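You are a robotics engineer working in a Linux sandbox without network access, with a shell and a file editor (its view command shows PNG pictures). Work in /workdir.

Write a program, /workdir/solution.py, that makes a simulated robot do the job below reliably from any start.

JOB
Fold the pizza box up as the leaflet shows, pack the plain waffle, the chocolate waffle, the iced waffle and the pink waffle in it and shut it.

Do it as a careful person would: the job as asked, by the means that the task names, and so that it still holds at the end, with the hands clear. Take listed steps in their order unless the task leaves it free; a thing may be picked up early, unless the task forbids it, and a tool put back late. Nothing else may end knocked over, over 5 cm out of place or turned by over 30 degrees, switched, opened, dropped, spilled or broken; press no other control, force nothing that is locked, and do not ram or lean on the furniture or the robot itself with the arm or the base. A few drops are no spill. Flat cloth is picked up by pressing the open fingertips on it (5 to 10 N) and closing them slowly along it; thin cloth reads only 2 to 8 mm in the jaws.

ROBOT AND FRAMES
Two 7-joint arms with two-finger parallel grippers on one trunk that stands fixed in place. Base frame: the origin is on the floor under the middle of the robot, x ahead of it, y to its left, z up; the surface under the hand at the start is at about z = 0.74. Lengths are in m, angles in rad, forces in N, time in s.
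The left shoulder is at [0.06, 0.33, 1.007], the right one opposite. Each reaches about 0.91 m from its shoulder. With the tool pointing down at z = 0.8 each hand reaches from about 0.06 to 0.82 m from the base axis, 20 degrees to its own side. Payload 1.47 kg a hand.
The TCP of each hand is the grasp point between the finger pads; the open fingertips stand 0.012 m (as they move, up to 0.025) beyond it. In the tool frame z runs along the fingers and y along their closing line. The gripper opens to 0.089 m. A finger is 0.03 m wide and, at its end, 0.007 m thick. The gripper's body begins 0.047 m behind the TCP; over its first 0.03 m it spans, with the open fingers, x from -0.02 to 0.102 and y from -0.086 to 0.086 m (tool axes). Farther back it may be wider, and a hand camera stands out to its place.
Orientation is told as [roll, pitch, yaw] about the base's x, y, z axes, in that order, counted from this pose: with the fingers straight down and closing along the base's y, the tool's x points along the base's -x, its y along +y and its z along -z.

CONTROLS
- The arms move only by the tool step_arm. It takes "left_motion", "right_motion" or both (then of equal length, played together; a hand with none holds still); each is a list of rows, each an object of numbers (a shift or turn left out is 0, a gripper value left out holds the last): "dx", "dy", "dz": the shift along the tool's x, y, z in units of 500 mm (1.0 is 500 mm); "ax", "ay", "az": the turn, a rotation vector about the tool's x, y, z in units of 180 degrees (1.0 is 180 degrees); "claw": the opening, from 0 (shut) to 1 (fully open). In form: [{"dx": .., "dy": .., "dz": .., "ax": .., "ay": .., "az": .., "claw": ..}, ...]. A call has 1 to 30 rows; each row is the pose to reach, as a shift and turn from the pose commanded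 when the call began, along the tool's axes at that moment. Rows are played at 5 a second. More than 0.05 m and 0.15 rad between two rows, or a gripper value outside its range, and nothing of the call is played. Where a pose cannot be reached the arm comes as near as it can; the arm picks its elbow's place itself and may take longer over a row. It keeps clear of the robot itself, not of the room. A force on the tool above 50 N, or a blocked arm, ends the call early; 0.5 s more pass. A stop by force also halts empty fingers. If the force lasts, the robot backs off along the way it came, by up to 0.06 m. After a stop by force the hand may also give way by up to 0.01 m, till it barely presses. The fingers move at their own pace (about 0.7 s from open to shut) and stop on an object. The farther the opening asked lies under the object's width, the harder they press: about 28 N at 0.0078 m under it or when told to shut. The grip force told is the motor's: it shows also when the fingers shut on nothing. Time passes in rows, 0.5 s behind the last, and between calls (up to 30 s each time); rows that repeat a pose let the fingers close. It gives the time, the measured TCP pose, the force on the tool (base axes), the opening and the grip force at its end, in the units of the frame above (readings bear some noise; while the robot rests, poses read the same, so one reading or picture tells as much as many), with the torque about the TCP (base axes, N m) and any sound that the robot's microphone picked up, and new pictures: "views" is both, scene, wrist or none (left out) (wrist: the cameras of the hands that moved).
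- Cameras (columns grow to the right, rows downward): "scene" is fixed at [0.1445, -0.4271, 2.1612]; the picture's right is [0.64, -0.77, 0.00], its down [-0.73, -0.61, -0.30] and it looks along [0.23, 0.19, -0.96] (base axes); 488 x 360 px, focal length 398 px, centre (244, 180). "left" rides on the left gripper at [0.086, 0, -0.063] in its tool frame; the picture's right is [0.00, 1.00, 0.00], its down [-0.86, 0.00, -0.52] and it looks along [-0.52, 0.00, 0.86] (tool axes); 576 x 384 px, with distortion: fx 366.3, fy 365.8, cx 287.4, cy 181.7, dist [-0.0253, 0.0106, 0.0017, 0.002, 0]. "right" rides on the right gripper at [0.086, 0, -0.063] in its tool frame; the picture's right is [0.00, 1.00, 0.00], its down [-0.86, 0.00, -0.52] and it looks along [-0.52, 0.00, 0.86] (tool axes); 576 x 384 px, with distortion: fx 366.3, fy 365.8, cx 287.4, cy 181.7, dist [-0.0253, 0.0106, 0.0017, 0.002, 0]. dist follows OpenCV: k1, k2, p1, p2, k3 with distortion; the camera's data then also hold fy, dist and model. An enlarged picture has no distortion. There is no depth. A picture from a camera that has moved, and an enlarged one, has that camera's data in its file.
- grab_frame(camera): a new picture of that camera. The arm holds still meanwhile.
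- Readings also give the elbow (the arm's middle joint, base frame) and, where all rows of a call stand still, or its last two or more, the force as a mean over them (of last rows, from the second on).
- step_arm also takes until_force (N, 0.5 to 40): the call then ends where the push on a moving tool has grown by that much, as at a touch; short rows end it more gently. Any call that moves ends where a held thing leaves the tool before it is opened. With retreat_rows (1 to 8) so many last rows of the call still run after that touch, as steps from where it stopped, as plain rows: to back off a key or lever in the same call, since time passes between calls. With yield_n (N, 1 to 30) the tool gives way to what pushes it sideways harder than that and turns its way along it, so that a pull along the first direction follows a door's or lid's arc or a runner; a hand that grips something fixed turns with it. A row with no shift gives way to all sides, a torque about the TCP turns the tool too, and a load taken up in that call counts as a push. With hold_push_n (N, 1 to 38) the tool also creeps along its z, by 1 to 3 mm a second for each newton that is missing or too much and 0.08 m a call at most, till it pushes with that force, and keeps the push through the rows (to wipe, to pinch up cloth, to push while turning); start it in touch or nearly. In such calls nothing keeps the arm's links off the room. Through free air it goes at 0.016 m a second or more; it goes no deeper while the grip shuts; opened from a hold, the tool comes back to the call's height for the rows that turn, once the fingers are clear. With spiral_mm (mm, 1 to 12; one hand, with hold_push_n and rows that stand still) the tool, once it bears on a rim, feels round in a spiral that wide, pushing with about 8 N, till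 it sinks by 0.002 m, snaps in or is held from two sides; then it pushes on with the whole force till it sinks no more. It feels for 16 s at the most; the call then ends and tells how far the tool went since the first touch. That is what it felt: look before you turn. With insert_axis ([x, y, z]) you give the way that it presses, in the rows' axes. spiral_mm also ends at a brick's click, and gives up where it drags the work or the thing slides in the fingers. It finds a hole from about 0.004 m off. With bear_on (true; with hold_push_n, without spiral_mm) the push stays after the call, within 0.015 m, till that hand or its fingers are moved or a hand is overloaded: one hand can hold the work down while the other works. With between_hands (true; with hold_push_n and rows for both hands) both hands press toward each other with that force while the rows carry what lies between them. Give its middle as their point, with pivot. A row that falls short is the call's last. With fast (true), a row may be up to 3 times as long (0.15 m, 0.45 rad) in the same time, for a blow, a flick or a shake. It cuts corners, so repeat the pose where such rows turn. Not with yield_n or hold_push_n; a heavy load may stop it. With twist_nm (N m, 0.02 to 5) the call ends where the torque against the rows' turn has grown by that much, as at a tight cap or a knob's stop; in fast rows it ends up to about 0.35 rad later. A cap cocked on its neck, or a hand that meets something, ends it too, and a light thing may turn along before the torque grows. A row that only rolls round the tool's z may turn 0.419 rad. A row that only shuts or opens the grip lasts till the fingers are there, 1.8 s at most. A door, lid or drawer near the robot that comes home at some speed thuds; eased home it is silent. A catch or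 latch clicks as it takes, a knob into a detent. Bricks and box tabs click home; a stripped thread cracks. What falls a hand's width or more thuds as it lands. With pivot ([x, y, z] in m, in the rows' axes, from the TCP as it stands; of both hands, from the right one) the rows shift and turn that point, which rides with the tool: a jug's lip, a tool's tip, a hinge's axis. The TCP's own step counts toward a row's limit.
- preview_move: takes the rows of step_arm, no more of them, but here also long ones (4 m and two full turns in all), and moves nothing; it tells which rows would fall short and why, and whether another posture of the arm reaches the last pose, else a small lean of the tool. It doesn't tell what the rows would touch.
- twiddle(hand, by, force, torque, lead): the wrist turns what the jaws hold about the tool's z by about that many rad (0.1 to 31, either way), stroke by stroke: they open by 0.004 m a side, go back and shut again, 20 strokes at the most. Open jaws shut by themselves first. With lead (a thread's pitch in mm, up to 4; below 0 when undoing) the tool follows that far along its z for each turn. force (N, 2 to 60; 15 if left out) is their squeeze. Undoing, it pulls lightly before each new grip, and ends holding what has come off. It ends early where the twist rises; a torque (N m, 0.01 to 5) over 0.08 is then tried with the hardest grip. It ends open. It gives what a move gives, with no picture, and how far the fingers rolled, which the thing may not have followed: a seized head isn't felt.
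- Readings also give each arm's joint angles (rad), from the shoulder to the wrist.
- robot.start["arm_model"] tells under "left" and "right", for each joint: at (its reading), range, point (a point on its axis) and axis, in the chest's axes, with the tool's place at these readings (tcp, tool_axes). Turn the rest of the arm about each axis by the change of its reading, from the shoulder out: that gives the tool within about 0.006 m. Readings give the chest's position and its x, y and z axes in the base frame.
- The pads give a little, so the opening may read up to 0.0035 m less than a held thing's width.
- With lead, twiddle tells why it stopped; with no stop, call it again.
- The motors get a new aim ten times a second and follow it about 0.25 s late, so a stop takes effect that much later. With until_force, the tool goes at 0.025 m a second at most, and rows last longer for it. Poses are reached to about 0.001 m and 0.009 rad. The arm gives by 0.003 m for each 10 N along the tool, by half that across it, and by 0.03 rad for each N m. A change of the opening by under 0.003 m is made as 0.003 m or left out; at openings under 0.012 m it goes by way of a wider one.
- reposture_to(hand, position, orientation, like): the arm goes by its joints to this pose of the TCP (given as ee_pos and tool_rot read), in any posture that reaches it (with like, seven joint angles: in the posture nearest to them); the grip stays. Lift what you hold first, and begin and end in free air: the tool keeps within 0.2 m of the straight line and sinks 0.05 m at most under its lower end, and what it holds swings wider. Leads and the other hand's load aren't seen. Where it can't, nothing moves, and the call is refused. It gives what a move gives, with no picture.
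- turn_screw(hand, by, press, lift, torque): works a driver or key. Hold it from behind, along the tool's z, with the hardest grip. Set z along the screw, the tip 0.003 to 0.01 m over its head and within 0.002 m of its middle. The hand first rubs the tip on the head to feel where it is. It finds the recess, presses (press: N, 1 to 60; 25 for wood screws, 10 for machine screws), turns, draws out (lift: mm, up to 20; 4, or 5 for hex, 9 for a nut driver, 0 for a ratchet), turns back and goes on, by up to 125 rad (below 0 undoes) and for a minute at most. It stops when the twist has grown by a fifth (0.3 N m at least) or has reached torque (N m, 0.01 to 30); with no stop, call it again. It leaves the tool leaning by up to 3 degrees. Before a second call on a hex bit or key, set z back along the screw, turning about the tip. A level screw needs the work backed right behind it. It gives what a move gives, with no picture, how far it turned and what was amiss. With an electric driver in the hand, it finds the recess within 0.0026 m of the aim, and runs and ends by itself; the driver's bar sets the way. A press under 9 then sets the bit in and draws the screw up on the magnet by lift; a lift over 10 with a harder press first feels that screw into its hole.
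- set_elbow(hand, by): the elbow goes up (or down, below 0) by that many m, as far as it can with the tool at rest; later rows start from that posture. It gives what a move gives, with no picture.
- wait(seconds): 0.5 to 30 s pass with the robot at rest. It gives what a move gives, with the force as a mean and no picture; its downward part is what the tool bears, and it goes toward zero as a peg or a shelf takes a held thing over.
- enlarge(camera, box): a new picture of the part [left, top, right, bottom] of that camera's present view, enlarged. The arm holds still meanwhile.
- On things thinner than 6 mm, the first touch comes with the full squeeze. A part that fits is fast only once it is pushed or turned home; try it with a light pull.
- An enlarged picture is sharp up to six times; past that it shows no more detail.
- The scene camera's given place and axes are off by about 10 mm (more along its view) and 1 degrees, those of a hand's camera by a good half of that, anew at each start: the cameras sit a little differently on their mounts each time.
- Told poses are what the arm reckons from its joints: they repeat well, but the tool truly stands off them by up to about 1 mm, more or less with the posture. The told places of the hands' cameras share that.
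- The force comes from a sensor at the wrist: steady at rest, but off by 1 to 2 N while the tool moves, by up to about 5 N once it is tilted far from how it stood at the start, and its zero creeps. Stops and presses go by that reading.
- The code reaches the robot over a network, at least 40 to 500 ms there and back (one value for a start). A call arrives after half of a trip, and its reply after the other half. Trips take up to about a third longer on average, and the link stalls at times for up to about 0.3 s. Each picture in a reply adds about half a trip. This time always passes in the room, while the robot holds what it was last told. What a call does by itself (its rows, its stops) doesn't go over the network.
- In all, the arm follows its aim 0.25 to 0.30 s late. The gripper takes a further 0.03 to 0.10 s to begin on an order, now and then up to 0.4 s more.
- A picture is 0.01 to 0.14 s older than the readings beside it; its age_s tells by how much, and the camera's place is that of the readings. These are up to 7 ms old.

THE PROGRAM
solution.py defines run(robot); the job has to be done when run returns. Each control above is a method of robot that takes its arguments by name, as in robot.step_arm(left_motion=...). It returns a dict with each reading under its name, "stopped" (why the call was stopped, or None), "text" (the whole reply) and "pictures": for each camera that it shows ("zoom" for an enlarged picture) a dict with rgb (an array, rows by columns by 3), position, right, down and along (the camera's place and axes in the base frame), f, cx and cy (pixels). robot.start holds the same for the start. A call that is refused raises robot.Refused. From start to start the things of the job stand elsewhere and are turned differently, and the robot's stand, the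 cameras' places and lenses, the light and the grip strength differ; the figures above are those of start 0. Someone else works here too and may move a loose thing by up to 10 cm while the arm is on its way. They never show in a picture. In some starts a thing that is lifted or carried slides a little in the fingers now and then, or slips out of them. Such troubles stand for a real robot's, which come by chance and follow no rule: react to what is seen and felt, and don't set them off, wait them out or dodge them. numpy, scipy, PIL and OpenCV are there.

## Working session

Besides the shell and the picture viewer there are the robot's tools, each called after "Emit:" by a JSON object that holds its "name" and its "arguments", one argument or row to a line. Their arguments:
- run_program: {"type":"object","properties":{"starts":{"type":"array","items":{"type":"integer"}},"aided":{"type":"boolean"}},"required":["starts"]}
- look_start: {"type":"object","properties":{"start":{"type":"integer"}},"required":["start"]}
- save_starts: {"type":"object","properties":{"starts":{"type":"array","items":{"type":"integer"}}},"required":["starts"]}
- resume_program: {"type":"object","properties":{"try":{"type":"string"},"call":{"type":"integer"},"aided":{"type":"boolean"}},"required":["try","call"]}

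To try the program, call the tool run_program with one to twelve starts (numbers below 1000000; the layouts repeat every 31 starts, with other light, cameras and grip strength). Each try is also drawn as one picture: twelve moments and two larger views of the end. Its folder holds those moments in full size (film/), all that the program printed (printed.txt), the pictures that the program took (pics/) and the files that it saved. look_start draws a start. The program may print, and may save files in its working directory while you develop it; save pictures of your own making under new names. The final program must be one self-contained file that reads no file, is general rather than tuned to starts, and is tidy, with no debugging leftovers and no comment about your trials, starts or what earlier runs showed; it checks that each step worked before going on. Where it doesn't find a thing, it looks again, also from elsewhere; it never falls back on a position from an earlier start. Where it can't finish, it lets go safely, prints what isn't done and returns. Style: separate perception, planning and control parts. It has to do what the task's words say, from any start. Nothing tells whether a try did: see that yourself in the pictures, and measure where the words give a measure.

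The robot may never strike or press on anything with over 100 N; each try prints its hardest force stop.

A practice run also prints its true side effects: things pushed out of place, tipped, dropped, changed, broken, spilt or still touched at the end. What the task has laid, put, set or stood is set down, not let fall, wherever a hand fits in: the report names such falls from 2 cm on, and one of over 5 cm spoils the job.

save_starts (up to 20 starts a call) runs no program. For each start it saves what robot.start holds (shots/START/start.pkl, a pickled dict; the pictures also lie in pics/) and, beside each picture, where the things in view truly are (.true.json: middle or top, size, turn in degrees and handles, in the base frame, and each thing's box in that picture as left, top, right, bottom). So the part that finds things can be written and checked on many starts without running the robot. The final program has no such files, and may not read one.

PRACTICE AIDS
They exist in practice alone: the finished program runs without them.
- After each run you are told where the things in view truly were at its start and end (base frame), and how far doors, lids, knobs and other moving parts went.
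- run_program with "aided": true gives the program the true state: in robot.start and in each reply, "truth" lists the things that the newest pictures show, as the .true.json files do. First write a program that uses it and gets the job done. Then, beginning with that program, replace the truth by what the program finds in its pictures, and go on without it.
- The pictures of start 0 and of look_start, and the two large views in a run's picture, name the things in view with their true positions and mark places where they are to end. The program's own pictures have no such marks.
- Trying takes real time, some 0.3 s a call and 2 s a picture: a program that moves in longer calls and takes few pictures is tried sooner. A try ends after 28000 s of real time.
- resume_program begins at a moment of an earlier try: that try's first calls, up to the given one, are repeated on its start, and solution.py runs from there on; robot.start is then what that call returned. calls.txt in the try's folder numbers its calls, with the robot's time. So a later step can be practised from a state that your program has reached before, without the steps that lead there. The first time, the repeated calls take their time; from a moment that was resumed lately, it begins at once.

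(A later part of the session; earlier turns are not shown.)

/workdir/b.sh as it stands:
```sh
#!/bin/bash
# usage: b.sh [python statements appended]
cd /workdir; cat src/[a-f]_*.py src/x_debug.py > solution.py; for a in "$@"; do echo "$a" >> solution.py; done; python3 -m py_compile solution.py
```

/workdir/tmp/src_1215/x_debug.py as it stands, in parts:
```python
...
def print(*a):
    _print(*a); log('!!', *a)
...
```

```bash
cd /workdir; cat src/x_debug.py; cat tmp/ed.py; cat tmp/sum.py; cat tmp/fw.py
```

```text
import pickle as _pickle, traceback as _tb, glob as _glob, os as _os, time as _time
_log = open('log.txt', 'w'); _print = print
def log(*a):
    _print(*a, file=_log); _log.flush()
def print(*a):
    _print(*a); log('!!', *a)
np.set_printoptions(precision=1, suppress=True, linewidth=200)
SHORT = {'left side': 'fS', 'right side': 'nS', 'left front ear': 'fF', 'right front ear': 'nF', 'left back ear': 'fB', 'right back ear': 'nB', 'front wall': 'FW', 'wall top': 'WT', 'inner wall': 'IW', 'back wall': 'BW', 'lid': 'LID', 'left lid wing': 'fW', 'right lid wing': 'nW', 'lid flap': 'FL'}
_jl = open('joints.txt', 'w')
def print_joints(n, name, r):
    if 'left_joint angles' in r and name != 'grab_frame':
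        _print(n, name, round(r['time_s']), *[f"| {np.round(np.array(r[h + '_ee_pos']) * 1000).astype(int).tolist()} {np.round(r[h + '_joint angles'], 1).tolist()} gap {r[h + '_opening'] * 1000:.1f} sq {r[h + '_grasp_force']} F {np.round(r[h + '_ft_force']).astype(int).tolist()}" for h in HANDS], file=_jl); _jl.flush()
    if name == 'reposture_to' and n > 2: log(f'   #{n} jump')
class Spy:
    def __init__(s, robot, n=0): s.robot, s.start, s.Refused, s.n, s.t, s.truth, s.last = robot, robot.start, robot.Refused, n, 0, {}, {}; s.fresh = set()
    def __getattr__(s, name):
        def call(**kw):
            s.n += 1
            r = getattr(s.robot, name)(**kw); s.t = r.get('time_s', s.t); s.last = r
            s.truth.update({t['name']: t for t in r.get('truth') or []}); s.fresh = {t['name'] for t in r.get('truth') or []}
            print_joints(s.n, name, r)
            for line in r['text'].splitlines():
                if re.search('reach|leant|heard|left the tool|stopp|blocked|slid|slip', line) and not ('until_force' in kw and 'reach' not in line and 'leant' not in line): log(f'   #{s.n} note:', line[:200])
            return r
        return call
    def angles(s):
        return ' '.join(f'{v}={s.truth["pizza box " + k]["now"]:.0f}' for k, v in SHORT.items() if 'pizza box ' + k in s.fresh and abs(s.truth['pizza box ' + k]['now']) > 1.5
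                        and not (v in ('fS', 'nS', 'fF', 'nF', 'fB', 'nB', 'FW', 'WT', 'IW') and abs(s.truth['pizza box ' + k]['now'] - 89.5) < 4.6))
    def frame(s, name='pizza box'):
        if name not in s.truth: return None
        b = s.truth[name]; return Frame(b['centre'][0] * 1000, b['centre'][1] * 1000, wrap(b['yaw'] - 180 * (name == 'pizza box')))
def _v(f): return vec(f.x, f.y, f.turn)
def _err(f, t, period=360): return '' if t is None else np.r_[t.inner(f.origin)[:2], wrap(f.turn - t.turn, period)]
_fit = fit_box
def fit_box(views, *a, **k):
    s = _fit(views, *a, **k)
    log(f'  #{SPY.n} fit', '+'.join(v.camera for v in views[:2]), _v(s.frame), f'agr {s.agreement:.2f} err', _err(s.frame, SPY.frame()), *([np.array([s.folds[k] for k in ('back wall', 'lid', 'flap')])] if 'lid' in s.folds else [])); return s
_fw = find_waffle
def find_waffle(view, name, near, reach, box, floor=None):
    w = _fw(view, name, near, reach, box, floor); t = SPY.truth.get(name + ' waffle', {})
    log(f'  #{SPY.n} spot', name, *([_v(w.frame), w.floor, 'in box', box.inner(w.frame.origin)[:2], 'err', _err(w.frame, SPY.frame(name + ' waffle'), 180)] if w else []), t.get('centre'), t.get('tilt')); return w
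_dr = drift
def drift(w, v):
    d = _dr(w, v); log('   drift', d); return d
_press = Arms.press
def _p(s, hand, grip):
    g = _press(s, hand, grip)
    if grip.force.any(): log(f'  #{SPY.n} press', hand, round(grip.force[2]), '->', round(g.force[2], 1), 'dz', round(g.point[2] - grip.point[2], 1), s.force(hand))
    return g
Arms.press = _p
_ov = Arms.overshoot
def _o(s, hand, way):
    c = _ov(s, hand, way); log('    edge', round(c @ unit(way.force * (1, 1, 0)), 1)); return c
Arms.overshoot = _o
_Job = Job
class Job(_Job):
    def save(s, tag):
        log(f'== {tag} call {SPY.n} t={SPY.t:.0f}', SPY.angles())
        if s.room: _pickle.dump(dict(tag=tag, n=SPY.n, mounts={k: c.mount for k, c in s.cameras.items()}, woods={k: c.wood_colour for k, c in s.cameras.items()}, order=int(s.arranger.stages[0] is not FOLDING[0]), folds=s.folds, box=_v(s.box), room={k: v for k, v in s.room.__dict__.items() if k != 'board'}, board=_v(s.room.board),
                          waffles={n: (_v(w.frame), w.floor) for n, w in s.waffles.items()}, way={h: w.__dict__ for h, w in s.arms.way.items()}, sent=s.arms.sent, pos=s.arms.reading['left_ee_pos'] + s.arms.reading['right_ee_pos']), open(f'state_{tag}.pkl', 'wb'))
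    def fold(s, stage): s.save(stage); _Job.fold(s, stage)
    def pack(s): s.save(12); _Job.pack(s)
    def shut(s): s.save(13); _Job.shut(s); s.save(14)
    def took(s, step):
        ok = _Job.took(s, step); log('  took', step.name, ok, '|', SPY.angles()); return ok
    def lid_opening(s):
        o = _Job.lid_opening(s); log('  opening', round(o, 1), round(s.folds['flap']), SPY.angles()); return o
    def slide(s, hold, frames):
        log('  slide', _v(frames[0]), _v(frames[-1]), 'two' if 'left' in hold else 'press' if hold['right'].force.any() else 'pinch ' + ('far' if hold['right'].point[0] > 0 else 'near')); _Job.slide(s, hold, frames)
    def play(s, step, grip=None):
        move = s.arms.move; stage = [f for f in s.arranger.stages if f[0].name == step.name][0]
        log('  play', step.name, 'form', [x.strokes[-2] is step.strokes[-2] for x in stage].index(True), 'margin', s.arranger.margins(step, s.folds, Stands([s.box])))
        def spy(ways, *a, **k):
            r = move(ways, *a, **k)
            if k.get('push'):
                if VERBOSE: SPY.grab_frame(camera='scene')
                h = step.worker if step.worker in ways else OTHER[step.worker]; B = s.box.axes.T
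                if VERBOSE or step.name == 'shut' or ways[h][-1].force.any(): log(f'    #{SPY.n}', np.round(B @ ways[h][-1].force), np.round(B @ s.arms.force(h)), np.round(B @ s.arms.force(OTHER[h])), _err(SPY.frame(), s.box) if SPY.frame() else '', SPY.angles())
            return r
        s.arms.move = spy
        try: _Job.play(s, step, grip)
        finally: s.arms.move = move
    def take(s, name, carry):
        log('  take', name, carry.lean, carry.flip, carry.endwise, s.box.inner(carry.goal.frame.origin))
        g = _Job.take(s, name, carry); log('   gap', g.gap, s.arms.reading['left_opening'], s.arms.squeeze('left')); return g
VERBOSE = False; RESUME = TEST = None; UNTIL = 99
_run = run
def run(robot):
    global SPY
    SPY = Spy(robot)
    try:
        if not RESUME: return _run(SPY)
        st = _pickle.load(open(RESUME, 'rb')); SPY.n = st['n']
        SPY.start = {**_pickle.load(open('/workdir/shots/0/start.pkl', 'rb')), 'pictures': {}}
        job = Job(SPY); job.arms.reading = robot.start
        job.cameras = {k: Calibration(m, *([st['woods'][k]] if 'woods' in st else [])) for k, m in st['mounts'].items()}; job.folds = st['folds']; job.box = Frame(*st['box'])
        job.room = Room.__new__(Room); job.room.__dict__.update(st['room']); job.room.board = Frame(*st['board'])
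        job.arms.way = {h: Way(**w) for h, w in st['way'].items()}; job.arms.sent = st['sent']
        job.waffles = {n: Waffle(Frame(*f), z) for n, (f, z) in st.get('waffles', {}).items()}
        job.arranger = Arranger(job.room, [*ORDERS[st.get('order', 0)], PACKING, SHUTTING])
        if TEST: return TEST(job)
        for stage in range(st['tag'], min(UNTIL + 1, 12)): job.fold(stage)
        if st['tag'] <= 12 <= UNTIL: job.pack()
        if UNTIL >= 13: job.shut()
    except Exception:
        log(_tb.format_exc()[-900:])
    finally:
        log('end', SPY.t, SPY.angles())
def edit(path,*pairs):
    s=open(path).read()
    for a,b in pairs:
        assert s.count(a)==1,(path,s.count(a),a[:60]); s=s.replace(a,b)
    open(path,'w').write(s)
def between(path,a,b,new):
    s=open(path).read(); i=s.index(a); j=s.index(b,i) if b else len(s); open(path,'w').write(s[:i]+new+s[j:])
C,D,E,F,X=('/workdir/src/'+n+'.py' for n in ('c_perception','d_planning','e_control','f_job','x_debug'))
import sys,re,glob,os
for r in sorted(glob.glob(f'/workdir/runs/{sys.argv[1]}_*')):
    L=open(r+'/log.txt').read(); n=int(r.split('start')[-1])
    slides=re.findall(r'slide .*\] (two|press|pinch \w+)',L); took=[t for t in re.findall(r'took (.*) (True|False)',L)]
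    last={}
    for m in re.finditer(r'spot (\w+) \[[^\]]*\] (\S+) in box \[([^\]]*)\]',L): last[m[1]]=(m[2],[round(float(x)) for x in m[3].split()])
    print(n,'L%d'%(n%31),'first',took[0][0] if took else None,'|',' '.join(s.replace('pinch ','')[0] for s in slides),'| failed',[t[0] for t in took if t[1]=='False'],'| edge',re.findall(r'edge (\S+)',L),'drift',re.findall(r'drift (\S+)',L),'jumps',L.count('jump'))
    print('     ',[v[1] if v[0]=='3.0' else v for v in last.values()],re.findall(r'opening (.*)',L)[1:], 'min agr',min(map(float,re.findall(r'agr (\S+) err [^\n]*\]\n',L.split('== 13')[0])),default=0), [l[:70] for l in re.findall(r'!! (.*)',L)][:4], L.count('left the tool'), 'TB' if 'Traceback' in L else '')
import re,glob,sys,numpy as np
for f in sorted(sum((glob.glob(f'runs/{b}*_start*/log.txt') for b in sys.argv[1:]),[])):
    L=open(f).read().splitlines(); I=[i for i,l in enumerate(L) if l.startswith('  play front wall')]
    if not I: continue
    out=[]
    for l in L[I[0]+1:I[0]+13]:
        if l.startswith('    edge'): out.append('e%+.1f'%float(l.split()[-1])); continue
        if not l.startswith('    #'): continue
        g=[np.array(x.split(),float) for x in re.findall(r'\[([^\]]*)\]',l)]
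        a=lambda k:(re.search(k+r'=(-?\d+)',l) or [0,'.'])[1]
        if not out: out.append('v%+.1f'%g[3][1] if len(g)>3 else ''); continue
        out.append(f"{a('FW')}/{a('WT')}/{a('IW')}:{g[1][1]:.0f},{g[1][2]:.0f}".ljust(16 if len(out)!=3 else 14))
    print(f[5:8],f[14:18],' '.join(out[:9]))
```

```bash
cd /workdir; cp -r src tmp/src_1250; ./b.sh; python3 -c "print([1178+k for k in (4,7,26,29,9,21,13,5,3,6,18,19)])"
```

```text
[1182, 1185, 1204, 1207, 1187, 1199, 1191, 1183, 1181, 1184, 1196, 1197]
```

Emit:
{"name": "run_program", "arguments": {
  "starts": [1182,1185,1204,1207,1187,1199,1191,1183,1181,1184,1196,1197],
  "aided": true
}}

```text
start 1182: the program ran to its end; ended at 1011 s after 406 calls; force stops 0; side effects: none; picture: runs/101_start1182/film.png
truly, at the start (base frame, m): pizza box middle [0.553, -0.24, 0.741], turned 165.0 degrees; plain waffle middle [0.534, 0.178, 0.757], turned -120.0 degrees; pizza box inside top [0.553, -0.242, 0.743], turned 165.0 degrees; chocolate waffle middle [0.582, 0.252, 0.757], turned -125.0 degrees; iced waffle middle [0.639, 0.11, 0.757], turned -127.0 degrees; pink waffle middle [0.687, 0.184, 0.757], turned -121.0 degrees; pizza box right side middle [0.432, -0.209, 0.741], turned to 0.0 degrees (shut 90.0, open 0.0); pizza box right front ear middle [0.465, -0.08, 0.741], turned to -0.0 degrees (shut 90.0, open 0.0); pizza box right back ear middle [0.399, -0.335, 0.741], turned to 0.0 degrees (shut 90.0, open 0.0); waffle board middle [0.61, 0.181, 0.744], turned -123.0 degrees; pizza box front wall middle [0.586, -0.114, 0.741], turned to -0.0 degrees (shut 90.0, open 0.0); pizza box back wall middle [0.52, -0.367, 0.741], turned to -0.0 degrees (shut 90.0, open 0.0);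 pizza box wall top middle [0.593, -0.087, 0.741], turned to 0.0 degrees (shut 90.0, open 0.0); pizza box inner wall middle [0.6, -0.061, 0.741], turned to 0.0 degrees (shut 90.0, open 0.0); pizza box left side middle [0.675, -0.272, 0.741], turned to 0.0 degrees (shut 90.0, open 0.0); pizza box right lid wing middle [0.376, -0.462, 0.741], turned to 0.0 degrees (shut 90.0, open 0.0)
truly, at the end (base frame, m): pizza box middle [0.419, -0.017, 0.741], turned -173.0 degrees
truly, parts that move: pizza box right side turns from 90 (shut) to 0 (open) degrees: 0 at the start, 0 to 161.5 on the way, 90.3 at the end; pizza box right front ear turns from 90 (shut) to 0 (open) degrees: -0 at the start, -78.9 to 162.6 on the way, 89.6 at the end; pizza box right back ear turns from 90 (shut) to 0 (open) degrees: 0 at the start, -78.9 to 170.7 on the way, 89.4 at the end; pizza box front wall turns from 90 (shut) to 0 (open) degrees: -0 at the start, -0 to 90.7 on the way, 89.4 at the end; pizza box back wall turns from 90 (shut) to 0 (open) degrees: -0 at the start, -0 to 90.5 on the way, 87.4 at the end; pizza box wall top turns from 90 (shut) to 0 (open) degrees: 0 at the start, 0 to 96.7 on the way, 91.1 at the end; pizza box inner wall turns from 90 (shut) to 0 (open) degrees: 0 at the start, 0 to 107.9 on the way, 88 at the end; pizza box left side turns from 90 (shut) to 0 (open) degrees: 0 at the start, 0 to 161.3 on the way, 89.9 at the end
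done: the box is folded, packed and shut

start 1185: the program ran to its end; ended at 888 s after 376 calls; force stops 0; side effects: none; picture: runs/101_start1185/film.png
truly, at the start (base frame, m): pizza box middle [0.562, -0.055, 0.741], turned 168.0 degrees; plain waffle middle [0.658, 0.388, 0.757], turned 79.0 degrees; pizza box inside top [0.561, -0.057, 0.743], turned 168.0 degrees; chocolate waffle middle [0.638, 0.303, 0.757], turned 74.0 degrees; iced waffle middle [0.537, 0.418, 0.757], turned 72.0 degrees; pink waffle middle [0.516, 0.332, 0.757], turned 78.0 degrees; pizza box right side middle [0.439, -0.028, 0.741], turned to 0.0 degrees (shut 90.0, open 0.0); waffle board middle [0.587, 0.36, 0.744], turned 76.0 degrees; pizza box right back ear middle [0.411, -0.155, 0.741], turned to 0.0 degrees (shut 90.0, open 0.0); pizza box right front ear middle [0.468, 0.101, 0.741], turned to -0.0 degrees (shut 90.0, open 0.0); pizza box back wall middle [0.534, -0.183, 0.741], turned to -0.0 degrees (shut 90.0, open 0.0); pizza box inner wall middle [0.602, 0.125, 0.741], turned to 0.0 degrees (shut 90.0, open 0.0); pizza box wall top middle [0.596, 0.099, 0.741], turned to 0.0 degrees (shut 90.0, open 0.0); pizza box front wall middle [0.59, 0.072, 0.741], turned to -0.0 degrees (shut 90.0, open 0.0); pizza box right lid wing middle [0.393, -0.284, 0.741], turned to 0.0 degrees (shut 90.0, open 0.0); pizza box lid middle [0.507, -0.306, 0.741], turned to 0.0 degrees (shut 90.0, open 0.0)
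truly, at the end (base frame, m): pizza box middle [0.466, 0.004, 0.741], turned -173.0 degrees; pizza box inside top [0.466, 0.002, 0.743], turned -173.0 degrees; waffle board middle [0.587, 0.36, 0.744], turned 76.0 degrees
truly, parts that move: pizza box right side turns from 90 (shut) to 0 (open) degrees: 0 at the start, 0 to 161.4 on the way, 89.8 at the end; pizza box right back ear turns from 90 (shut) to 0 (open) degrees: 0 at the start, -78.9 to 169.5 on the way, 89.4 at the end; pizza box right front ear turns from 90 (shut) to 0 (open) degrees: -0 at the start, -78.9 to 165.2 on the way, 89.6 at the end; pizza box back wall turns from 90 (shut) to 0 (open) degrees: -0 at the start, -0.3 to 90.5 on the way, 87.4 at the end; pizza box inner wall turns from 90 (shut) to 0 (open) degrees: 0 at the start, 0 to 108.1 on the way, 88.2 at the end; pizza box wall top turns from 90 (shut) to 0 (open) degrees: 0 at the start, 0 to 96.6 on the way, 91 at the end; pizza box front wall turns from 90 (shut) to 0 (open) degrees: -0 at the start, -0.1 to 90.8 on the way, 89.4 at the end; pizza box right lid wing turns from 90 (shut) to 0 (open) degrees: 0 at the start, 0 to 172 on the way, 96.2 at the end
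done: the box is folded, packed and shut

start 1204: the program ran to its end; ended at 1126 s after 439 calls; force stops 0; side effects: none; picture: runs/101_start1204/film.png
truly, at the start (base frame, m): pizza box middle [0.523, -0.247, 0.741], turned -164.0 degrees; plain waffle middle [0.533, 0.082, 0.757], turned -10.0 degrees; pizza box inside top [0.524, -0.248, 0.743], turned -164.0 degrees; chocolate waffle middle [0.447, 0.101, 0.757], turned -15.0 degrees; iced waffle middle [0.56, 0.204, 0.757], turned -17.0 degrees; pink waffle middle [0.475, 0.223, 0.757], turned -11.0 degrees; pizza box right front ear middle [0.367, -0.153, 0.741], turned to -0.0 degrees (shut 90.0, open 0.0); pizza box front wall middle [0.488, -0.121, 0.741], turned to -0.0 degrees (shut 90.0, open 0.0); pizza box wall top middle [0.481, -0.094, 0.741], turned to 0.0 degrees (shut 90.0, open 0.0); pizza box inner wall middle [0.474, -0.068, 0.741], turned to 0.0 degrees (shut 90.0, open 0.0); pizza box right side middle [0.402, -0.28, 0.741], turned to 0.0 degrees (shut 90.0, open 0.0); waffle board middle [0.504, 0.152, 0.744], turned -13.0 degrees; pizza box left front ear middle [0.609, -0.086, 0.741], turned to -0.0 degrees (shut 90.0, open 0.0); pizza box left side middle [0.644, -0.213, 0.741], turned to 0.0 degrees (shut 90.0, open 0.0); pizza box right back ear middle [0.437, -0.406, 0.741], turned to 0.0 degrees (shut 90.0, open 0.0); pizza box back wall middle [0.558, -0.373, 0.741], turned to -0.0 degrees (shut 90.0, open 0.0)
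truly, at the end (base frame, m): pizza box inside top [0.456, -0.16, 0.743], turned 173.0 degrees; pizza box back wall middle [0.443, -0.265, 0.766], turned to 87.5 degrees (shut 90.0, open 0.0); pizza box left back ear middle [0.518, -0.27, 0.766], turned to 89.4 degrees (shut 90.0, open 0.0); pizza box lid middle [0.455, -0.165, 0.788], turned to 93.4 degrees (shut 90.0, open 0.0); pizza box left lid wing middle [0.549, -0.173, 0.769], turned to 98.7 degrees (shut 90.0, open 0.0); pizza box left side middle [0.557, -0.17, 0.766], turned to 89.9 degrees (shut 90.0, open 0.0); pizza box right lid wing middle [0.362, -0.151, 0.769], turned to 97.2 degrees (shut 90.0, open 0.0); pizza box right side middle [0.355, -0.146, 0.766], turned to 90.1 degrees (shut 90.0, open 0.0)
truly, parts that move: pizza box right front ear turns from 90 (shut) to 0 (open) degrees: -0 at the start, -78.8 to 162.3 on the way, 89.6 at the end; pizza box front wall turns from 90 (shut) to 0 (open) degrees: -0 at the start, -0 to 90.9 on the way, 89.4 at the end; pizza box wall top turns from 90 (shut) to 0 (open) degrees: 0 at the start, 0 to 96.7 on the way, 90.7 at the end; pizza box inner wall turns from 90 (shut) to 0 (open) degrees: 0 at the start, 0 to 107.3 on the way, 88.5 at the end; pizza box right side turns from 90 (shut) to 0 (open) degrees: 0 at the start, 0 to 161.2 on the way, 90.1 at the end; pizza box left front ear turns from 90 (shut) to 0 (open) degrees: -0 at the start, -78.9 to 166.5 on the way, 89.6 at the end; pizza box left side turns from 90 (shut) to 0 (open) degrees: 0 at the start, 0 to 161.4 on the way, 89.9 at the end; pizza box right back ear turns from 90 (shut) to 0 (open) degrees: 0 at the start, -78.8 to 170 on the way, 89.4 at the end
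trying again: the plain waffle isn't held by its middle
done: the box is folded, packed and shut

start 1207: the program ran to its end; ended at 1074 s after 466 calls; force stops 0; side effects: none; picture: runs/101_start1207/film.png
truly, at the start (base frame, m): pizza box middle [0.593, -0.23, 0.741], turned 168.0 degrees; plain waffle middle [0.807, 0.191, 0.757], turned 92.0 degrees; pizza box inside top [0.593, -0.231, 0.743], turned 168.0 degrees; chocolate waffle middle [0.805, 0.103, 0.757], turned 87.0 degrees; iced waffle middle [0.682, 0.194, 0.757], turned 85.0 degrees; pink waffle middle [0.68, 0.106, 0.757], turned 91.0 degrees; pizza box right side middle [0.47, -0.203, 0.741], turned to 0.0 degrees (shut 90.0, open 0.0); pizza box right front ear middle [0.499, -0.074, 0.741], turned to -0.0 degrees (shut 90.0, open 0.0); pizza box right back ear middle [0.443, -0.33, 0.741], turned to 0.0 degrees (shut 90.0, open 0.0); pizza box front wall middle [0.621, -0.102, 0.741], turned to -0.0 degrees (shut 90.0, open 0.0); pizza box wall top middle [0.627, -0.075, 0.741], turned to 0.0 degrees (shut 90.0, open 0.0); pizza box inner wall middle [0.632, -0.049, 0.741], turned to 0.0 degrees (shut 90.0, open 0.0); pizza box back wall middle [0.565, -0.358, 0.741], turned to -0.0 degrees (shut 90.0, open 0.0); pizza box left side middle [0.716, -0.256, 0.741], turned to 0.0 degrees (shut 90.0, open 0.0); pizza box left front ear middle [0.744, -0.127, 0.741], turned to -0.0 degrees (shut 90.0, open 0.0)
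truly, at the end (base frame, m): pizza box middle [0.527, 0.008, 0.741], turned 171.0 degrees
truly, parts that move: pizza box right side turns from 90 (shut) to 0 (open) degrees: 0 at the start, 0 to 161.2 on the way, 90 at the end; pizza box right front ear turns from 90 (shut) to 0 (open) degrees: -0 at the start, -78.7 to 164.3 on the way, 89.6 at the end; pizza box right back ear turns from 90 (shut) to 0 (open) degrees: 0 at the start, -78.7 to 168.2 on the way, 89.4 at the end; pizza box front wall turns from 90 (shut) to 0 (open) degrees: -0 at the start, -0 to 91 on the way, 89.4 at the end; pizza box wall top turns from 90 (shut) to 0 (open) degrees: 0 at the start, 0 to 96.7 on the way, 94.9 at the end; pizza box inner wall turns from 90 (shut) to 0 (open) degrees: 0 at the start, 0 to 108.1 on the way, 84.2 at the end; pizza box back wall turns from 90 (shut) to 0 (open) degrees: -0 at the start, -0.1 to 90.5 on the way, 86.4 at the end; pizza box left side turns from 90 (shut) to 0 (open) degrees: 0 at the start, 0 to 161.3 on the way, 89.8 at the end
giving up, since the lid won't shut. Not done: the box isn't shut.

start 1187: the program ran to its end; ended at 975 s after 455 calls; force stops 0; side effects: none; picture: runs/101_start1187/film.png
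truly, at the start (base frame, m): pizza box middle [0.61, -0.249, 0.741], turned -175.0 degrees; plain waffle middle [0.855, 0.036, 0.757], turned -14.0 degrees; pizza box inside top [0.61, -0.251, 0.743], turned -175.0 degrees; chocolate waffle middle [0.771, 0.062, 0.757], turned -19.0 degrees; iced waffle middle [0.892, 0.156, 0.757], turned -21.0 degrees; pink waffle middle [0.808, 0.182, 0.757], turned -15.0 degrees; pizza box right side middle [0.484, -0.26, 0.741], turned to 0.0 degrees (shut 90.0, open 0.0); pizza box right front ear middle [0.473, -0.128, 0.741], turned to -0.0 degrees (shut 90.0, open 0.0); pizza box front wall middle [0.598, -0.119, 0.741], turned to -0.0 degrees (shut 90.0, open 0.0); pizza box wall top middle [0.596, -0.092, 0.741], turned to 0.0 degrees (shut 90.0, open 0.0); pizza box inner wall middle [0.594, -0.065, 0.741], turned to 0.0 degrees (shut 90.0, open 0.0); pizza box right back ear middle [0.496, -0.39, 0.741], turned to 0.0 degrees (shut 90.0, open 0.0); pizza box back wall middle [0.621, -0.38, 0.741], turned to -0.0 degrees (shut 90.0, open 0.0); pizza box left side middle [0.735, -0.239, 0.741], turned to 0.0 degrees (shut 90.0, open 0.0); pizza box left front ear middle [0.723, -0.107, 0.741], turned to -0.0 degrees (shut 90.0, open 0.0); pizza box left back ear middle [0.746, -0.368, 0.741], turned to 0.0 degrees (shut 90.0, open 0.0)
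truly, at the end (base frame, m): pizza box middle [0.537, -0.012, 0.741], turned -179.0 degrees; pizza box inside top [0.537, -0.014, 0.743], turned -179.0 degrees
truly, parts that move: pizza box right side turns from 90 (shut) to 0 (open) degrees: 0 at the start, 0 to 161.5 on the way, 89.8 at the end; pizza box right front ear turns from 90 (shut) to 0 (open) degrees: -0 at the start, -78.9 to 165.9 on the way, 89.6 at the end; pizza box front wall turns from 90 (shut) to 0 (open) degrees: -0 at the start, -0 to 90.6 on the way, 89.4 at the end; pizza box wall top turns from 90 (shut) to 0 (open) degrees: 0 at the start, 0 to 96.8 on the way, 90.5 at the end; pizza box inner wall turns from 90 (shut) to 0 (open) degrees: 0 at the start, 0 to 108.3 on the way, 88.7 at the end; pizza box right back ear turns from 90 (shut) to 0 (open) degrees: 0 at the start, -78.9 to 168.6 on the way, 89.4 at the end; pizza box back wall turns from 90 (shut) to 0 (open) degrees: -0 at the start, -0 to 90.5 on the way, 87.4 at the end; pizza box left side turns from 90 (shut) to 0 (open) degrees: 0 at the start, 0 to 161.3 on the way, 89.8 at the end
trying again: the iced waffle isn't held by its middle
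done: the box is folded, packed and shut

start 1199: the program ran to its end; ended at 1903 s after 832 calls; force stops 0; side effects: none; picture: runs/101_start1199/film.png
truly, at the start (base frame, m): pizza box middle [0.503, -0.113, 0.741], turned 180.0 degrees; plain waffle middle [0.554, 0.261, 0.757], turned 6.0 degrees; pizza box inside top [0.503, -0.115, 0.743], turned 180.0 degrees; chocolate waffle middle [0.466, 0.256, 0.757], turned 1.0 degrees; iced waffle middle [0.547, 0.386, 0.757], turned -1.0 degrees; pink waffle middle [0.459, 0.381, 0.757], turned 5.0 degrees; pizza box front wall middle [0.503, 0.018, 0.741], turned to -0.0 degrees (shut 90.0, open 0.0); pizza box right side middle [0.378, -0.113, 0.741], turned to 0.0 degrees (shut 90.0, open 0.0); pizza box wall top middle [0.503, 0.045, 0.741], turned to 0.0 degrees (shut 90.0, open 0.0); pizza box right front ear middle [0.378, 0.02, 0.741], turned to -0.0 degrees (shut 90.0, open 0.0); pizza box inner wall middle [0.503, 0.072, 0.741], turned to 0.0 degrees (shut 90.0, open 0.0); waffle board middle [0.506, 0.321, 0.744], turned 3.0 degrees; pizza box left side middle [0.629, -0.113, 0.741], turned to 0.0 degrees (shut 90.0, open 0.0); pizza box left front ear middle [0.629, 0.02, 0.741], turned to -0.0 degrees (shut 90.0, open 0.0); pizza box back wall middle [0.503, -0.244, 0.741], turned to -0.0 degrees (shut 90.0, open 0.0); pizza box right back ear middle [0.378, -0.243, 0.741], turned to 0.0 degrees (shut 90.0, open 0.0)
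truly, at the end (base frame, m): pizza box middle [0.513, -0.004, 0.741], turned -172.0 degrees; plain waffle middle [0.551, 0.037, 0.752], turned 98.0 degrees; pizza box inside top [0.513, -0.006, 0.743], turned -172.0 degrees; chocolate waffle middle [0.476, -0.047, 0.752], turned 98.0 degrees; iced waffle middle [0.547, 0.386, 0.757], turned -1.0 degrees; pink waffle middle [0.459, 0.381, 0.757], turned 5.0 degrees; pizza box lid flap middle [0.56, -0.338, 0.872], turned to 48.2 degrees (shut 90.0, open 0.0); pizza box right lid wing middle [0.452, -0.25, 0.827], turned to 96.7 degrees (shut 90.0, open 0.0); pizza box lid middle [0.547, -0.242, 0.808], turned to -1.3 degrees (shut 90.0, open 0.0); pizza box left lid wing middle [0.639, -0.224, 0.826], turned to 99.3 degrees (shut 90.0, open 0.0); waffle board middle [0.506, 0.321, 0.744], turned 3.0 degrees
truly, parts that move: pizza box front wall turns from 90 (shut) to 0 (open) degrees: -0 at the start, -0 to 90.8 on the way, 89.4 at the end; pizza box right side turns from 90 (shut) to 0 (open) degrees: 0 at the start, 0 to 161.5 on the way, 90.1 at the end; pizza box wall top turns from 90 (shut) to 0 (open) degrees: 0 at the start, 0 to 96.8 on the way, 91.1 at the end; pizza box right front ear turns from 90 (shut) to 0 (open) degrees: -0 at the start, -78.9 to 166.5 on the way, 89.6 at the end; pizza box inner wall turns from 90 (shut) to 0 (open) degrees: 0 at the start, 0 to 108.1 on the way, 88.1 at the end; pizza box left side turns from 90 (shut) to 0 (open) degrees: 0 at the start, 0 to 161.2 on the way, 89.9 at the end; pizza box left front ear turns from 90 (shut) to 0 (open) degrees: -0 at the start, -78.8 to 165.7 on the way, 89.6 at the end; pizza box back wall turns from 90 (shut) to 0 (open)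 degrees: -0 at the start, -0 to 90.5 on the way, 27.3 at the end
trying again: a finger met something beside the plain waffle
trying again: the plain waffle isn't in the fingers
trying again: the hand can't get at the plain waffle
trying again: the hand can't get at the plain waffle
trying again: the hand can't get at the plain waffle
trying again: the hand can't get at the plain waffle
trying again: the hand can't get at the plain waffle
trying again: the plain waffle isn't where it was
trying again: the hand can't get at the plain waffle
trying again: the hand can't get at the plain waffle
trying again: the hand can't get at the plain waffle
trying again: the hand can't get at the plain waffle
trying again: the hand can't get at the plain waffle
trying again: the hand can't get at the plain waffle
trying again: the hand can't get at the plain waffle
trying again: the hand can't get at the plain waffle
trying again: the hand can't get at the plain waffle
trying again: the plain waffle isn't where it was
trying again: the plain waffle isn't in the fingers
trying again: the plain waffle isn't where it was
trying again: the plain waffle isn't where it was
trying again: the plain waffle isn't to be seen
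giving up, since not all the waffles are packed. Not done: the iced waffle isn't packed; the pink waffle isn't packed; the box isn't shut.

start 1191: the program ran to its end; ended at 980 s after 406 calls; force stops 0; side effects: none; picture: runs/101_start1191/film.png
truly, at the start (base frame, m): pizza box middle [0.59, -0.16, 0.741], turned 155.0 degrees; plain waffle middle [0.808, 0.105, 0.757], turned -8.0 degrees; pizza box inside top [0.59, -0.162, 0.743], turned 155.0 degrees; chocolate waffle middle [0.721, 0.121, 0.757], turned -13.0 degrees; iced waffle middle [0.831, 0.228, 0.757], turned -15.0 degrees; pink waffle middle [0.745, 0.244, 0.757], turned -9.0 degrees; pizza box right side middle [0.477, -0.106, 0.741], turned to 0.0 degrees (shut 90.0, open 0.0); pizza box right back ear middle [0.421, -0.224, 0.741], turned to 0.0 degrees (shut 90.0, open 0.0); pizza box right front ear middle [0.534, 0.013, 0.741], turned to 0.0 degrees (shut 90.0, open 0.0); pizza box back wall middle [0.534, -0.278, 0.741], turned to -0.0 degrees (shut 90.0, open 0.0); pizza box front wall middle [0.647, -0.042, 0.741], turned to -0.0 degrees (shut 90.0, open 0.0); pizza box right lid wing middle [0.374, -0.345, 0.741], turned to 0.0 degrees (shut 90.0, open 0.0); pizza box wall top middle [0.658, -0.017, 0.741], turned to -0.0 degrees (shut 90.0, open 0.0); pizza box inner wall middle [0.67, 0.007, 0.741], turned to 0.0 degrees (shut 90.0, open 0.0); pizza box lid middle [0.48, -0.392, 0.741], turned to 0.0 degrees (shut 90.0, open 0.0); pizza box left side middle [0.704, -0.214, 0.741], turned to 0.0 degrees (shut 90.0, open 0.0)
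truly, at the end (base frame, m): pizza box inside top [0.503, -0.015, 0.743], turned -172.0 degrees
truly, parts that move: pizza box right side turns from 90 (shut) to 0 (open) degrees: 0 at the start, 0 to 161.1 on the way, 90.1 at the end; pizza box right back ear turns from 90 (shut) to 0 (open) degrees: 0 at the start, -78.5 to 169.3 on the way, 89.4 at the end; pizza box right front ear turns from 90 (shut) to 0 (open) degrees: 0 at the start, -78.6 to 164.4 on the way, 89.6 at the end; pizza box back wall turns from 90 (shut) to 0 (open) degrees: -0 at the start, -0 to 90.5 on the way, 87.4 at the end; pizza box front wall turns from 90 (shut) to 0 (open) degrees: -0 at the start, -0 to 90.8 on the way, 89.4 at the end; pizza box right lid wing turns from 90 (shut) to 0 (open) degrees: 0 at the start, 0 to 172 on the way, 96.4 at the end; pizza box wall top turns from 90 (shut) to 0 (open) degrees: -0 at the start, -0 to 96.8 on the way, 90.8 at the end; pizza box inner wall turns from 90 (shut) to 0 (open) degrees: 0 at the start, 0 to 108 on the way, 88.4 at the end
done: the box is folded, packed and shut

start 1183: the program ran to its end; ended at 861 s after 405 calls; force stops 0; side effects: none; picture: runs/101_start1183/film.png
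truly, at the start (base frame, m): pizza box middle [0.61, -0.138, 0.741], turned 175.0 degrees; plain waffle middle [0.86, 0.246, 0.757], turned 26.0 degrees; pizza box inside top [0.609, -0.14, 0.743], turned 175.0 degrees; chocolate waffle middle [0.779, 0.211, 0.757], turned 21.0 degrees; iced waffle middle [0.81, 0.361, 0.757], turned 19.0 degrees; pink waffle middle [0.73, 0.326, 0.757], turned 25.0 degrees; pizza box right side middle [0.484, -0.127, 0.741], turned to 0.0 degrees (shut 90.0, open 0.0); pizza box right back ear middle [0.473, -0.256, 0.741], turned to 0.0 degrees (shut 90.0, open 0.0); pizza box right front ear middle [0.496, 0.005, 0.741], turned to -0.0 degrees (shut 90.0, open 0.0); pizza box back wall middle [0.598, -0.268, 0.741], turned to -0.0 degrees (shut 90.0, open 0.0); pizza box front wall middle [0.621, -0.008, 0.741], turned to -0.0 degrees (shut 90.0, open 0.0); pizza box wall top middle [0.624, 0.02, 0.741], turned to 0.0 degrees (shut 90.0, open 0.0); pizza box inner wall middle [0.626, 0.046, 0.741], turned to 0.0 degrees (shut 90.0, open 0.0); pizza box right lid wing middle [0.471, -0.386, 0.741], turned to 0.0 degrees (shut 90.0, open 0.0); pizza box left side middle [0.735, -0.149, 0.741], turned to 0.0 degrees (shut 90.0, open 0.0); pizza box lid middle [0.587, -0.393, 0.741], turned to 0.0 degrees (shut 90.0, open 0.0)
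truly, at the end (base frame, m): pizza box middle [0.556, -0.016, 0.741], turned -179.0 degrees; pizza box inside top [0.556, -0.018, 0.743], turned -179.0 degrees
truly, parts that move: pizza box right side turns from 90 (shut) to 0 (open) degrees: 0 at the start, 0 to 161.4 on the way, 89.7 at the end; pizza box right back ear turns from 90 (shut) to 0 (open) degrees: 0 at the start, -78.9 to 169.1 on the way, 89.4 at the end; pizza box right front ear turns from 90 (shut) to 0 (open) degrees: -0 at the start, -78.9 to 164.9 on the way, 89.6 at the end; pizza box back wall turns from 90 (shut) to 0 (open) degrees: -0 at the start, -0.2 to 90.5 on the way, 87.4 at the end; pizza box front wall turns from 90 (shut) to 0 (open) degrees: -0 at the start, -0 to 90.9 on the way, 89.4 at the end; pizza box wall top turns from 90 (shut) to 0 (open) degrees: 0 at the start, 0 to 96.5 on the way, 90 at the end; pizza box inner wall turns from 90 (shut) to 0 (open) degrees: 0 at the start, 0 to 108.5 on the way, 89.2 at the end; pizza box right lid wing turns from 90 (shut) to 0 (open) degrees: 0 at the start, -0.1 to 172 on the way, 95.1 at the end
done: the box is folded, packed and shut

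start 1181: the program ran to its end; ended at 1156 s after 452 calls; force stops 0; side effects: none; picture: runs/101_start1181/film.png
truly, at the start (base frame, m): pizza box middle [0.636, -0.312, 0.741], turned -160.0 degrees; plain waffle middle [0.696, 0.089, 0.757], turned 39.0 degrees; pizza box inside top [0.637, -0.314, 0.743], turned -160.0 degrees; chocolate waffle middle [0.625, 0.037, 0.757], turned 34.0 degrees; iced waffle middle [0.623, 0.19, 0.757], turned 32.0 degrees; pink waffle middle [0.552, 0.139, 0.757], turned 38.0 degrees; pizza box right front ear middle [0.473, -0.23, 0.741], turned to -0.0 degrees (shut 90.0, open 0.0); pizza box front wall middle [0.592, -0.189, 0.741], turned to -0.0 degrees (shut 90.0, open 0.0); pizza box wall top middle [0.583, -0.163, 0.741], turned to 0.0 degrees (shut 90.0, open 0.0); pizza box right side middle [0.518, -0.355, 0.741], turned to 0.0 degrees (shut 90.0, open 0.0); pizza box inner wall middle [0.573, -0.138, 0.741], turned to 0.0 degrees (shut 90.0, open 0.0); waffle board middle [0.624, 0.114, 0.744], turned 36.0 degrees; pizza box left front ear middle [0.709, -0.145, 0.741], turned to -0.0 degrees (shut 90.0, open 0.0); pizza box right back ear middle [0.563, -0.477, 0.741], turned to 0.0 degrees (shut 90.0, open 0.0); pizza box left side middle [0.755, -0.269, 0.741], turned to 0.0 degrees (shut 90.0, open 0.0); pizza box back wall middle [0.681, -0.435, 0.741], turned to -0.0 degrees (shut 90.0, open 0.0)
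truly, at the end (base frame, m): pizza box middle [0.506, -0.139, 0.741], turned 159.0 degrees; pizza box inside top [0.505, -0.14, 0.743], turned 159.0 degrees; pizza box back wall middle [0.467, -0.239, 0.766], turned to 87.5 degrees (shut 90.0, open 0.0); pizza box lid middle [0.503, -0.145, 0.787], turned to 93.8 degrees (shut 90.0, open 0.0); pizza box left lid wing middle [0.592, -0.177, 0.768], turned to 98.8 degrees (shut 90.0, open 0.0); pizza box left side middle [0.601, -0.176, 0.766], turned to 89.7 degrees (shut 90.0, open 0.0)
truly, parts that move: pizza box right front ear turns from 90 (shut) to 0 (open) degrees: -0 at the start, -78.8 to 165.8 on the way, 89.6 at the end; pizza box front wall turns from 90 (shut) to 0 (open) degrees: -0 at the start, -0 to 90.6 on the way, 89.4 at the end; pizza box wall top turns from 90 (shut) to 0 (open) degrees: 0 at the start, 0 to 97.3 on the way, 89.8 at the end; pizza box right side turns from 90 (shut) to 0 (open) degrees: 0 at the start, 0 to 161.2 on the way, 89.8 at the end; pizza box inner wall turns from 90 (shut) to 0 (open) degrees: 0 at the start, 0 to 108.7 on the way, 89.3 at the end; pizza box left front ear turns from 90 (shut) to 0 (open) degrees: -0 at the start, -78.9 to 165 on the way, 89.6 at the end; pizza box right back ear turns from 90 (shut) to 0 (open) degrees: 0 at the start, -78.8 to 170.5 on the way, 89.4 at the end; pizza box left side turns from 90 (shut) to 0 (open) degrees: 0 at the start, 0 to 161.3 on the way, 89.7 at the end
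trying again: a move was stopped in row 5 (left hand): the arm was blocked (arm near the other arm); the commanded pose is now the measured one
done: the box is folded, packed and shut

start 1184: the program ran to its end; ended at 985 s after 439 calls; force stops 0; side effects: none; picture: runs/101_start1184/film.png
truly, at the start (base frame, m): pizza box middle [0.655, -0.243, 0.741], turned 177.0 degrees; plain waffle middle [0.582, 0.041, 0.757], turned -55.0 degrees; pizza box inside top [0.654, -0.245, 0.743], turned 177.0 degrees; chocolate waffle middle [0.535, 0.115, 0.757], turned -60.0 degrees; iced waffle middle [0.688, 0.107, 0.757], turned -62.0 degrees; pink waffle middle [0.641, 0.182, 0.757], turned -56.0 degrees; waffle board middle [0.611, 0.111, 0.744], turned -58.0 degrees; pizza box right side middle [0.529, -0.236, 0.741], turned to 0.0 degrees (shut 90.0, open 0.0); pizza box right back ear middle [0.522, -0.366, 0.741], turned to 0.0 degrees (shut 90.0, open 0.0); pizza box right front ear middle [0.537, -0.103, 0.741], turned to -0.0 degrees (shut 90.0, open 0.0); pizza box back wall middle [0.647, -0.373, 0.741], turned to -0.0 degrees (shut 90.0, open 0.0); pizza box front wall middle [0.662, -0.112, 0.741], turned to -0.0 degrees (shut 90.0, open 0.0); pizza box right lid wing middle [0.524, -0.495, 0.741], turned to 0.0 degrees (shut 90.0, open 0.0); pizza box wall top middle [0.664, -0.085, 0.741], turned to 0.0 degrees (shut 90.0, open 0.0); pizza box inner wall middle [0.665, -0.058, 0.741], turned to 0.0 degrees (shut 90.0, open 0.0); pizza box lid middle [0.64, -0.499, 0.741], turned to 0.0 degrees (shut 90.0, open 0.0)
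truly, at the end (base frame, m): pizza box middle [0.522, -0.177, 0.741], turned 152.0 degrees; pizza box inside top [0.521, -0.178, 0.743], turned 152.0 degrees; pizza box back wall middle [0.471, -0.271, 0.766], turned to 87.5 degrees (shut 90.0, open 0.0); pizza box lid middle [0.519, -0.183, 0.787], turned to 94.1 degrees (shut 90.0, open 0.0); pizza box left lid wing middle [0.603, -0.225, 0.768], turned to 97.4 degrees (shut 90.0, open 0.0); pizza box left side middle [0.611, -0.225, 0.766], turned to 89.8 degrees (shut 90.0, open 0.0); pizza box right lid wing middle [0.436, -0.135, 0.768], turned to 95.1 degrees (shut 90.0, open 0.0)
truly, parts that move: pizza box right side turns from 90 (shut) to 0 (open) degrees: 0 at the start, 0 to 161.3 on the way, 90 at the end; pizza box right back ear turns from 90 (shut) to 0 (open) degrees: 0 at the start, -78.9 to 170.3 on the way, 89.4 at the end; pizza box right front ear turns from 90 (shut) to 0 (open) degrees: -0 at the start, -78.9 to 166.2 on the way, 89.6 at the end; pizza box back wall turns from 90 (shut) to 0 (open) degrees: -0 at the start, -0.1 to 90.5 on the way, 87.5 at the end; pizza box front wall turns from 90 (shut) to 0 (open) degrees: -0 at the start, -0 to 90.6 on the way, 89.4 at the end; pizza box right lid wing turns from 90 (shut) to 0 (open) degrees: 0 at the start, 0 to 172 on the way, 95.1 at the end; pizza box wall top turns from 90 (shut) to 0 (open) degrees: 0 at the start, 0 to 97.4 on the way, 91 at the end; pizza box inner wall turns from 90 (shut) to 0 (open) degrees: 0 at the start, 0 to 108.4 on the way, 88.2 at the end
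done: the box is folded, packed and shut

start 1196: the program ran to its end; ended at 1130 s after 454 calls; force stops 0; side effects: none; picture: runs/101_start1196/film.png
truly, at the start (base frame, m): pizza box middle [0.653, -0.196, 0.741], turned 166.0 degrees; plain waffle middle [0.626, 0.147, 0.757], turned 19.0 degrees; pizza box inside top [0.652, -0.198, 0.743], turned 166.0 degrees; chocolate waffle middle [0.541, 0.122, 0.757], turned 14.0 degrees; iced waffle middle [0.591, 0.267, 0.757], turned 12.0 degrees; pink waffle middle [0.506, 0.242, 0.757], turned 18.0 degrees; waffle board middle [0.566, 0.195, 0.744], turned 16.0 degrees; pizza box right back ear middle [0.499, -0.292, 0.741], turned to 0.0 degrees (shut 90.0, open 0.0); pizza box right side middle [0.531, -0.166, 0.741], turned to 0.0 degrees (shut 90.0, open 0.0); pizza box back wall middle [0.621, -0.323, 0.741], turned to -0.0 degrees (shut 90.0, open 0.0); pizza box right lid wing middle [0.477, -0.42, 0.741], turned to 0.0 degrees (shut 90.0, open 0.0); pizza box right front ear middle [0.563, -0.037, 0.741], turned to -0.0 degrees (shut 90.0, open 0.0); pizza box lid middle [0.591, -0.445, 0.741], turned to 0.0 degrees (shut 90.0, open 0.0); pizza box front wall middle [0.684, -0.069, 0.741], turned to -0.0 degrees (shut 90.0, open 0.0); pizza box inner wall middle [0.697, -0.017, 0.741], turned to 0.0 degrees (shut 90.0, open 0.0); pizza box wall top middle [0.691, -0.043, 0.741], turned to 0.0 degrees (shut 90.0, open 0.0)
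truly, at the end (base frame, m): pizza box middle [0.505, -0.097, 0.741], turned -167.0 degrees; pizza box inside top [0.505, -0.099, 0.743], turned -167.0 degrees; pizza box back wall middle [0.53, -0.202, 0.766], turned to 87.5 degrees (shut 90.0, open 0.0)
truly, parts that move: pizza box right back ear turns from 90 (shut) to 0 (open) degrees: 0 at the start, -78.9 to 170.3 on the way, 89.4 at the end; pizza box right side turns from 90 (shut) to 0 (open) degrees: 0 at the start, 0 to 161.3 on the way, 89.8 at the end; pizza box back wall turns from 90 (shut) to 0 (open) degrees: -0 at the start, -0.2 to 90.5 on the way, 87.5 at the end; pizza box right lid wing turns from 90 (shut) to 0 (open) degrees: 0 at the start, 0 to 172 on the way, 96.8 at the end; pizza box right front ear turns from 90 (shut) to 0 (open) degrees: -0 at the start, -78.9 to 165 on the way, 89.6 at the end; pizza box lid turns from 90 (shut) to 0 (open) degrees: 0 at the start, -1.9 to 93.5 on the way, 93.5 at the end; pizza box front wall turns from 90 (shut) to 0 (open) degrees: -0 at the start, -0 to 90.7 on the way, 89.4 at the end; pizza box inner wall turns from 90 (shut) to 0 (open) degrees: 0 at the start, 0 to 108.9 on the way, 89.9 at the end
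done: the box is folded, packed and shut

start 1197: the program ran to its end; ended at 838 s after 383 calls; force stops 0; side effects: none; picture: runs/101_start1197/film.png
truly, at the start (base frame, m): pizza box middle [0.563, -0.231, 0.741], turned 167.0 degrees; plain waffle middle [0.648, 0.186, 0.757], turned -168.0 degrees; pizza box inside top [0.563, -0.232, 0.743], turned 167.0 degrees; chocolate waffle middle [0.735, 0.2, 0.757], turned -173.0 degrees; iced waffle middle [0.667, 0.063, 0.757], turned -175.0 degrees; pink waffle middle [0.754, 0.076, 0.757], turned -169.0 degrees; pizza box back wall middle [0.534, -0.358, 0.741], turned to -0.0 degrees (shut 90.0, open 0.0); pizza box left back ear middle [0.656, -0.386, 0.741], turned to 0.0 degrees (shut 90.0, open 0.0); pizza box left side middle [0.686, -0.259, 0.741], turned to 0.0 degrees (shut 90.0, open 0.0); pizza box right back ear middle [0.412, -0.329, 0.741], turned to 0.0 degrees (shut 90.0, open 0.0); pizza box right side middle [0.441, -0.202, 0.741], turned to 0.0 degrees (shut 90.0, open 0.0); pizza box lid middle [0.506, -0.48, 0.741], turned to 0.0 degrees (shut 90.0, open 0.0); pizza box front wall middle [0.592, -0.103, 0.741], turned to -0.0 degrees (shut 90.0, open 0.0); pizza box left lid wing middle [0.618, -0.51, 0.741], turned to 0.0 degrees (shut 90.0, open 0.0); pizza box right lid wing middle [0.392, -0.458, 0.741], turned to 0.0 degrees (shut 90.0, open 0.0); pizza box wall top middle [0.598, -0.076, 0.741], turned to -0.0 degrees (shut 90.0, open 0.0)
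truly, at the end (base frame, m): pizza box inside top [0.503, -0.037, 0.743], turned -172.0 degrees; pizza box back wall middle [0.517, -0.142, 0.766], turned to 87.4 degrees (shut 90.0, open 0.0)
truly, parts that move: pizza box back wall turns from 90 (shut) to 0 (open) degrees: -0 at the start, -0.2 to 90.5 on the way, 87.4 at the end; pizza box left back ear turns from 90 (shut) to 0 (open) degrees: 0 at the start, -78.9 to 169.4 on the way, 89.4 at the end; pizza box left side turns from 90 (shut) to 0 (open) degrees: 0 at the start, 0 to 161.3 on the way, 89.8 at the end; pizza box right back ear turns from 90 (shut) to 0 (open) degrees: 0 at the start, -78.5 to 169.5 on the way, 89.4 at the end; pizza box right side turns from 90 (shut) to 0 (open) degrees: 0 at the start, 0 to 161.1 on the way, 89.7 at the end; pizza box lid turns from 90 (shut) to 0 (open) degrees: 0 at the start, -1.9 to 92.9 on the way, 92.9 at the end; pizza box front wall turns from 90 (shut) to 0 (open) degrees: -0 at the start, -0 to 91.2 on the way, 89.4 at the end; pizza box left lid wing turns from 90 (shut) to 0 (open) degrees: 0 at the start, 0 to 172 on the way, 98.2 at the end
done: the box is folded, packed and shut
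```

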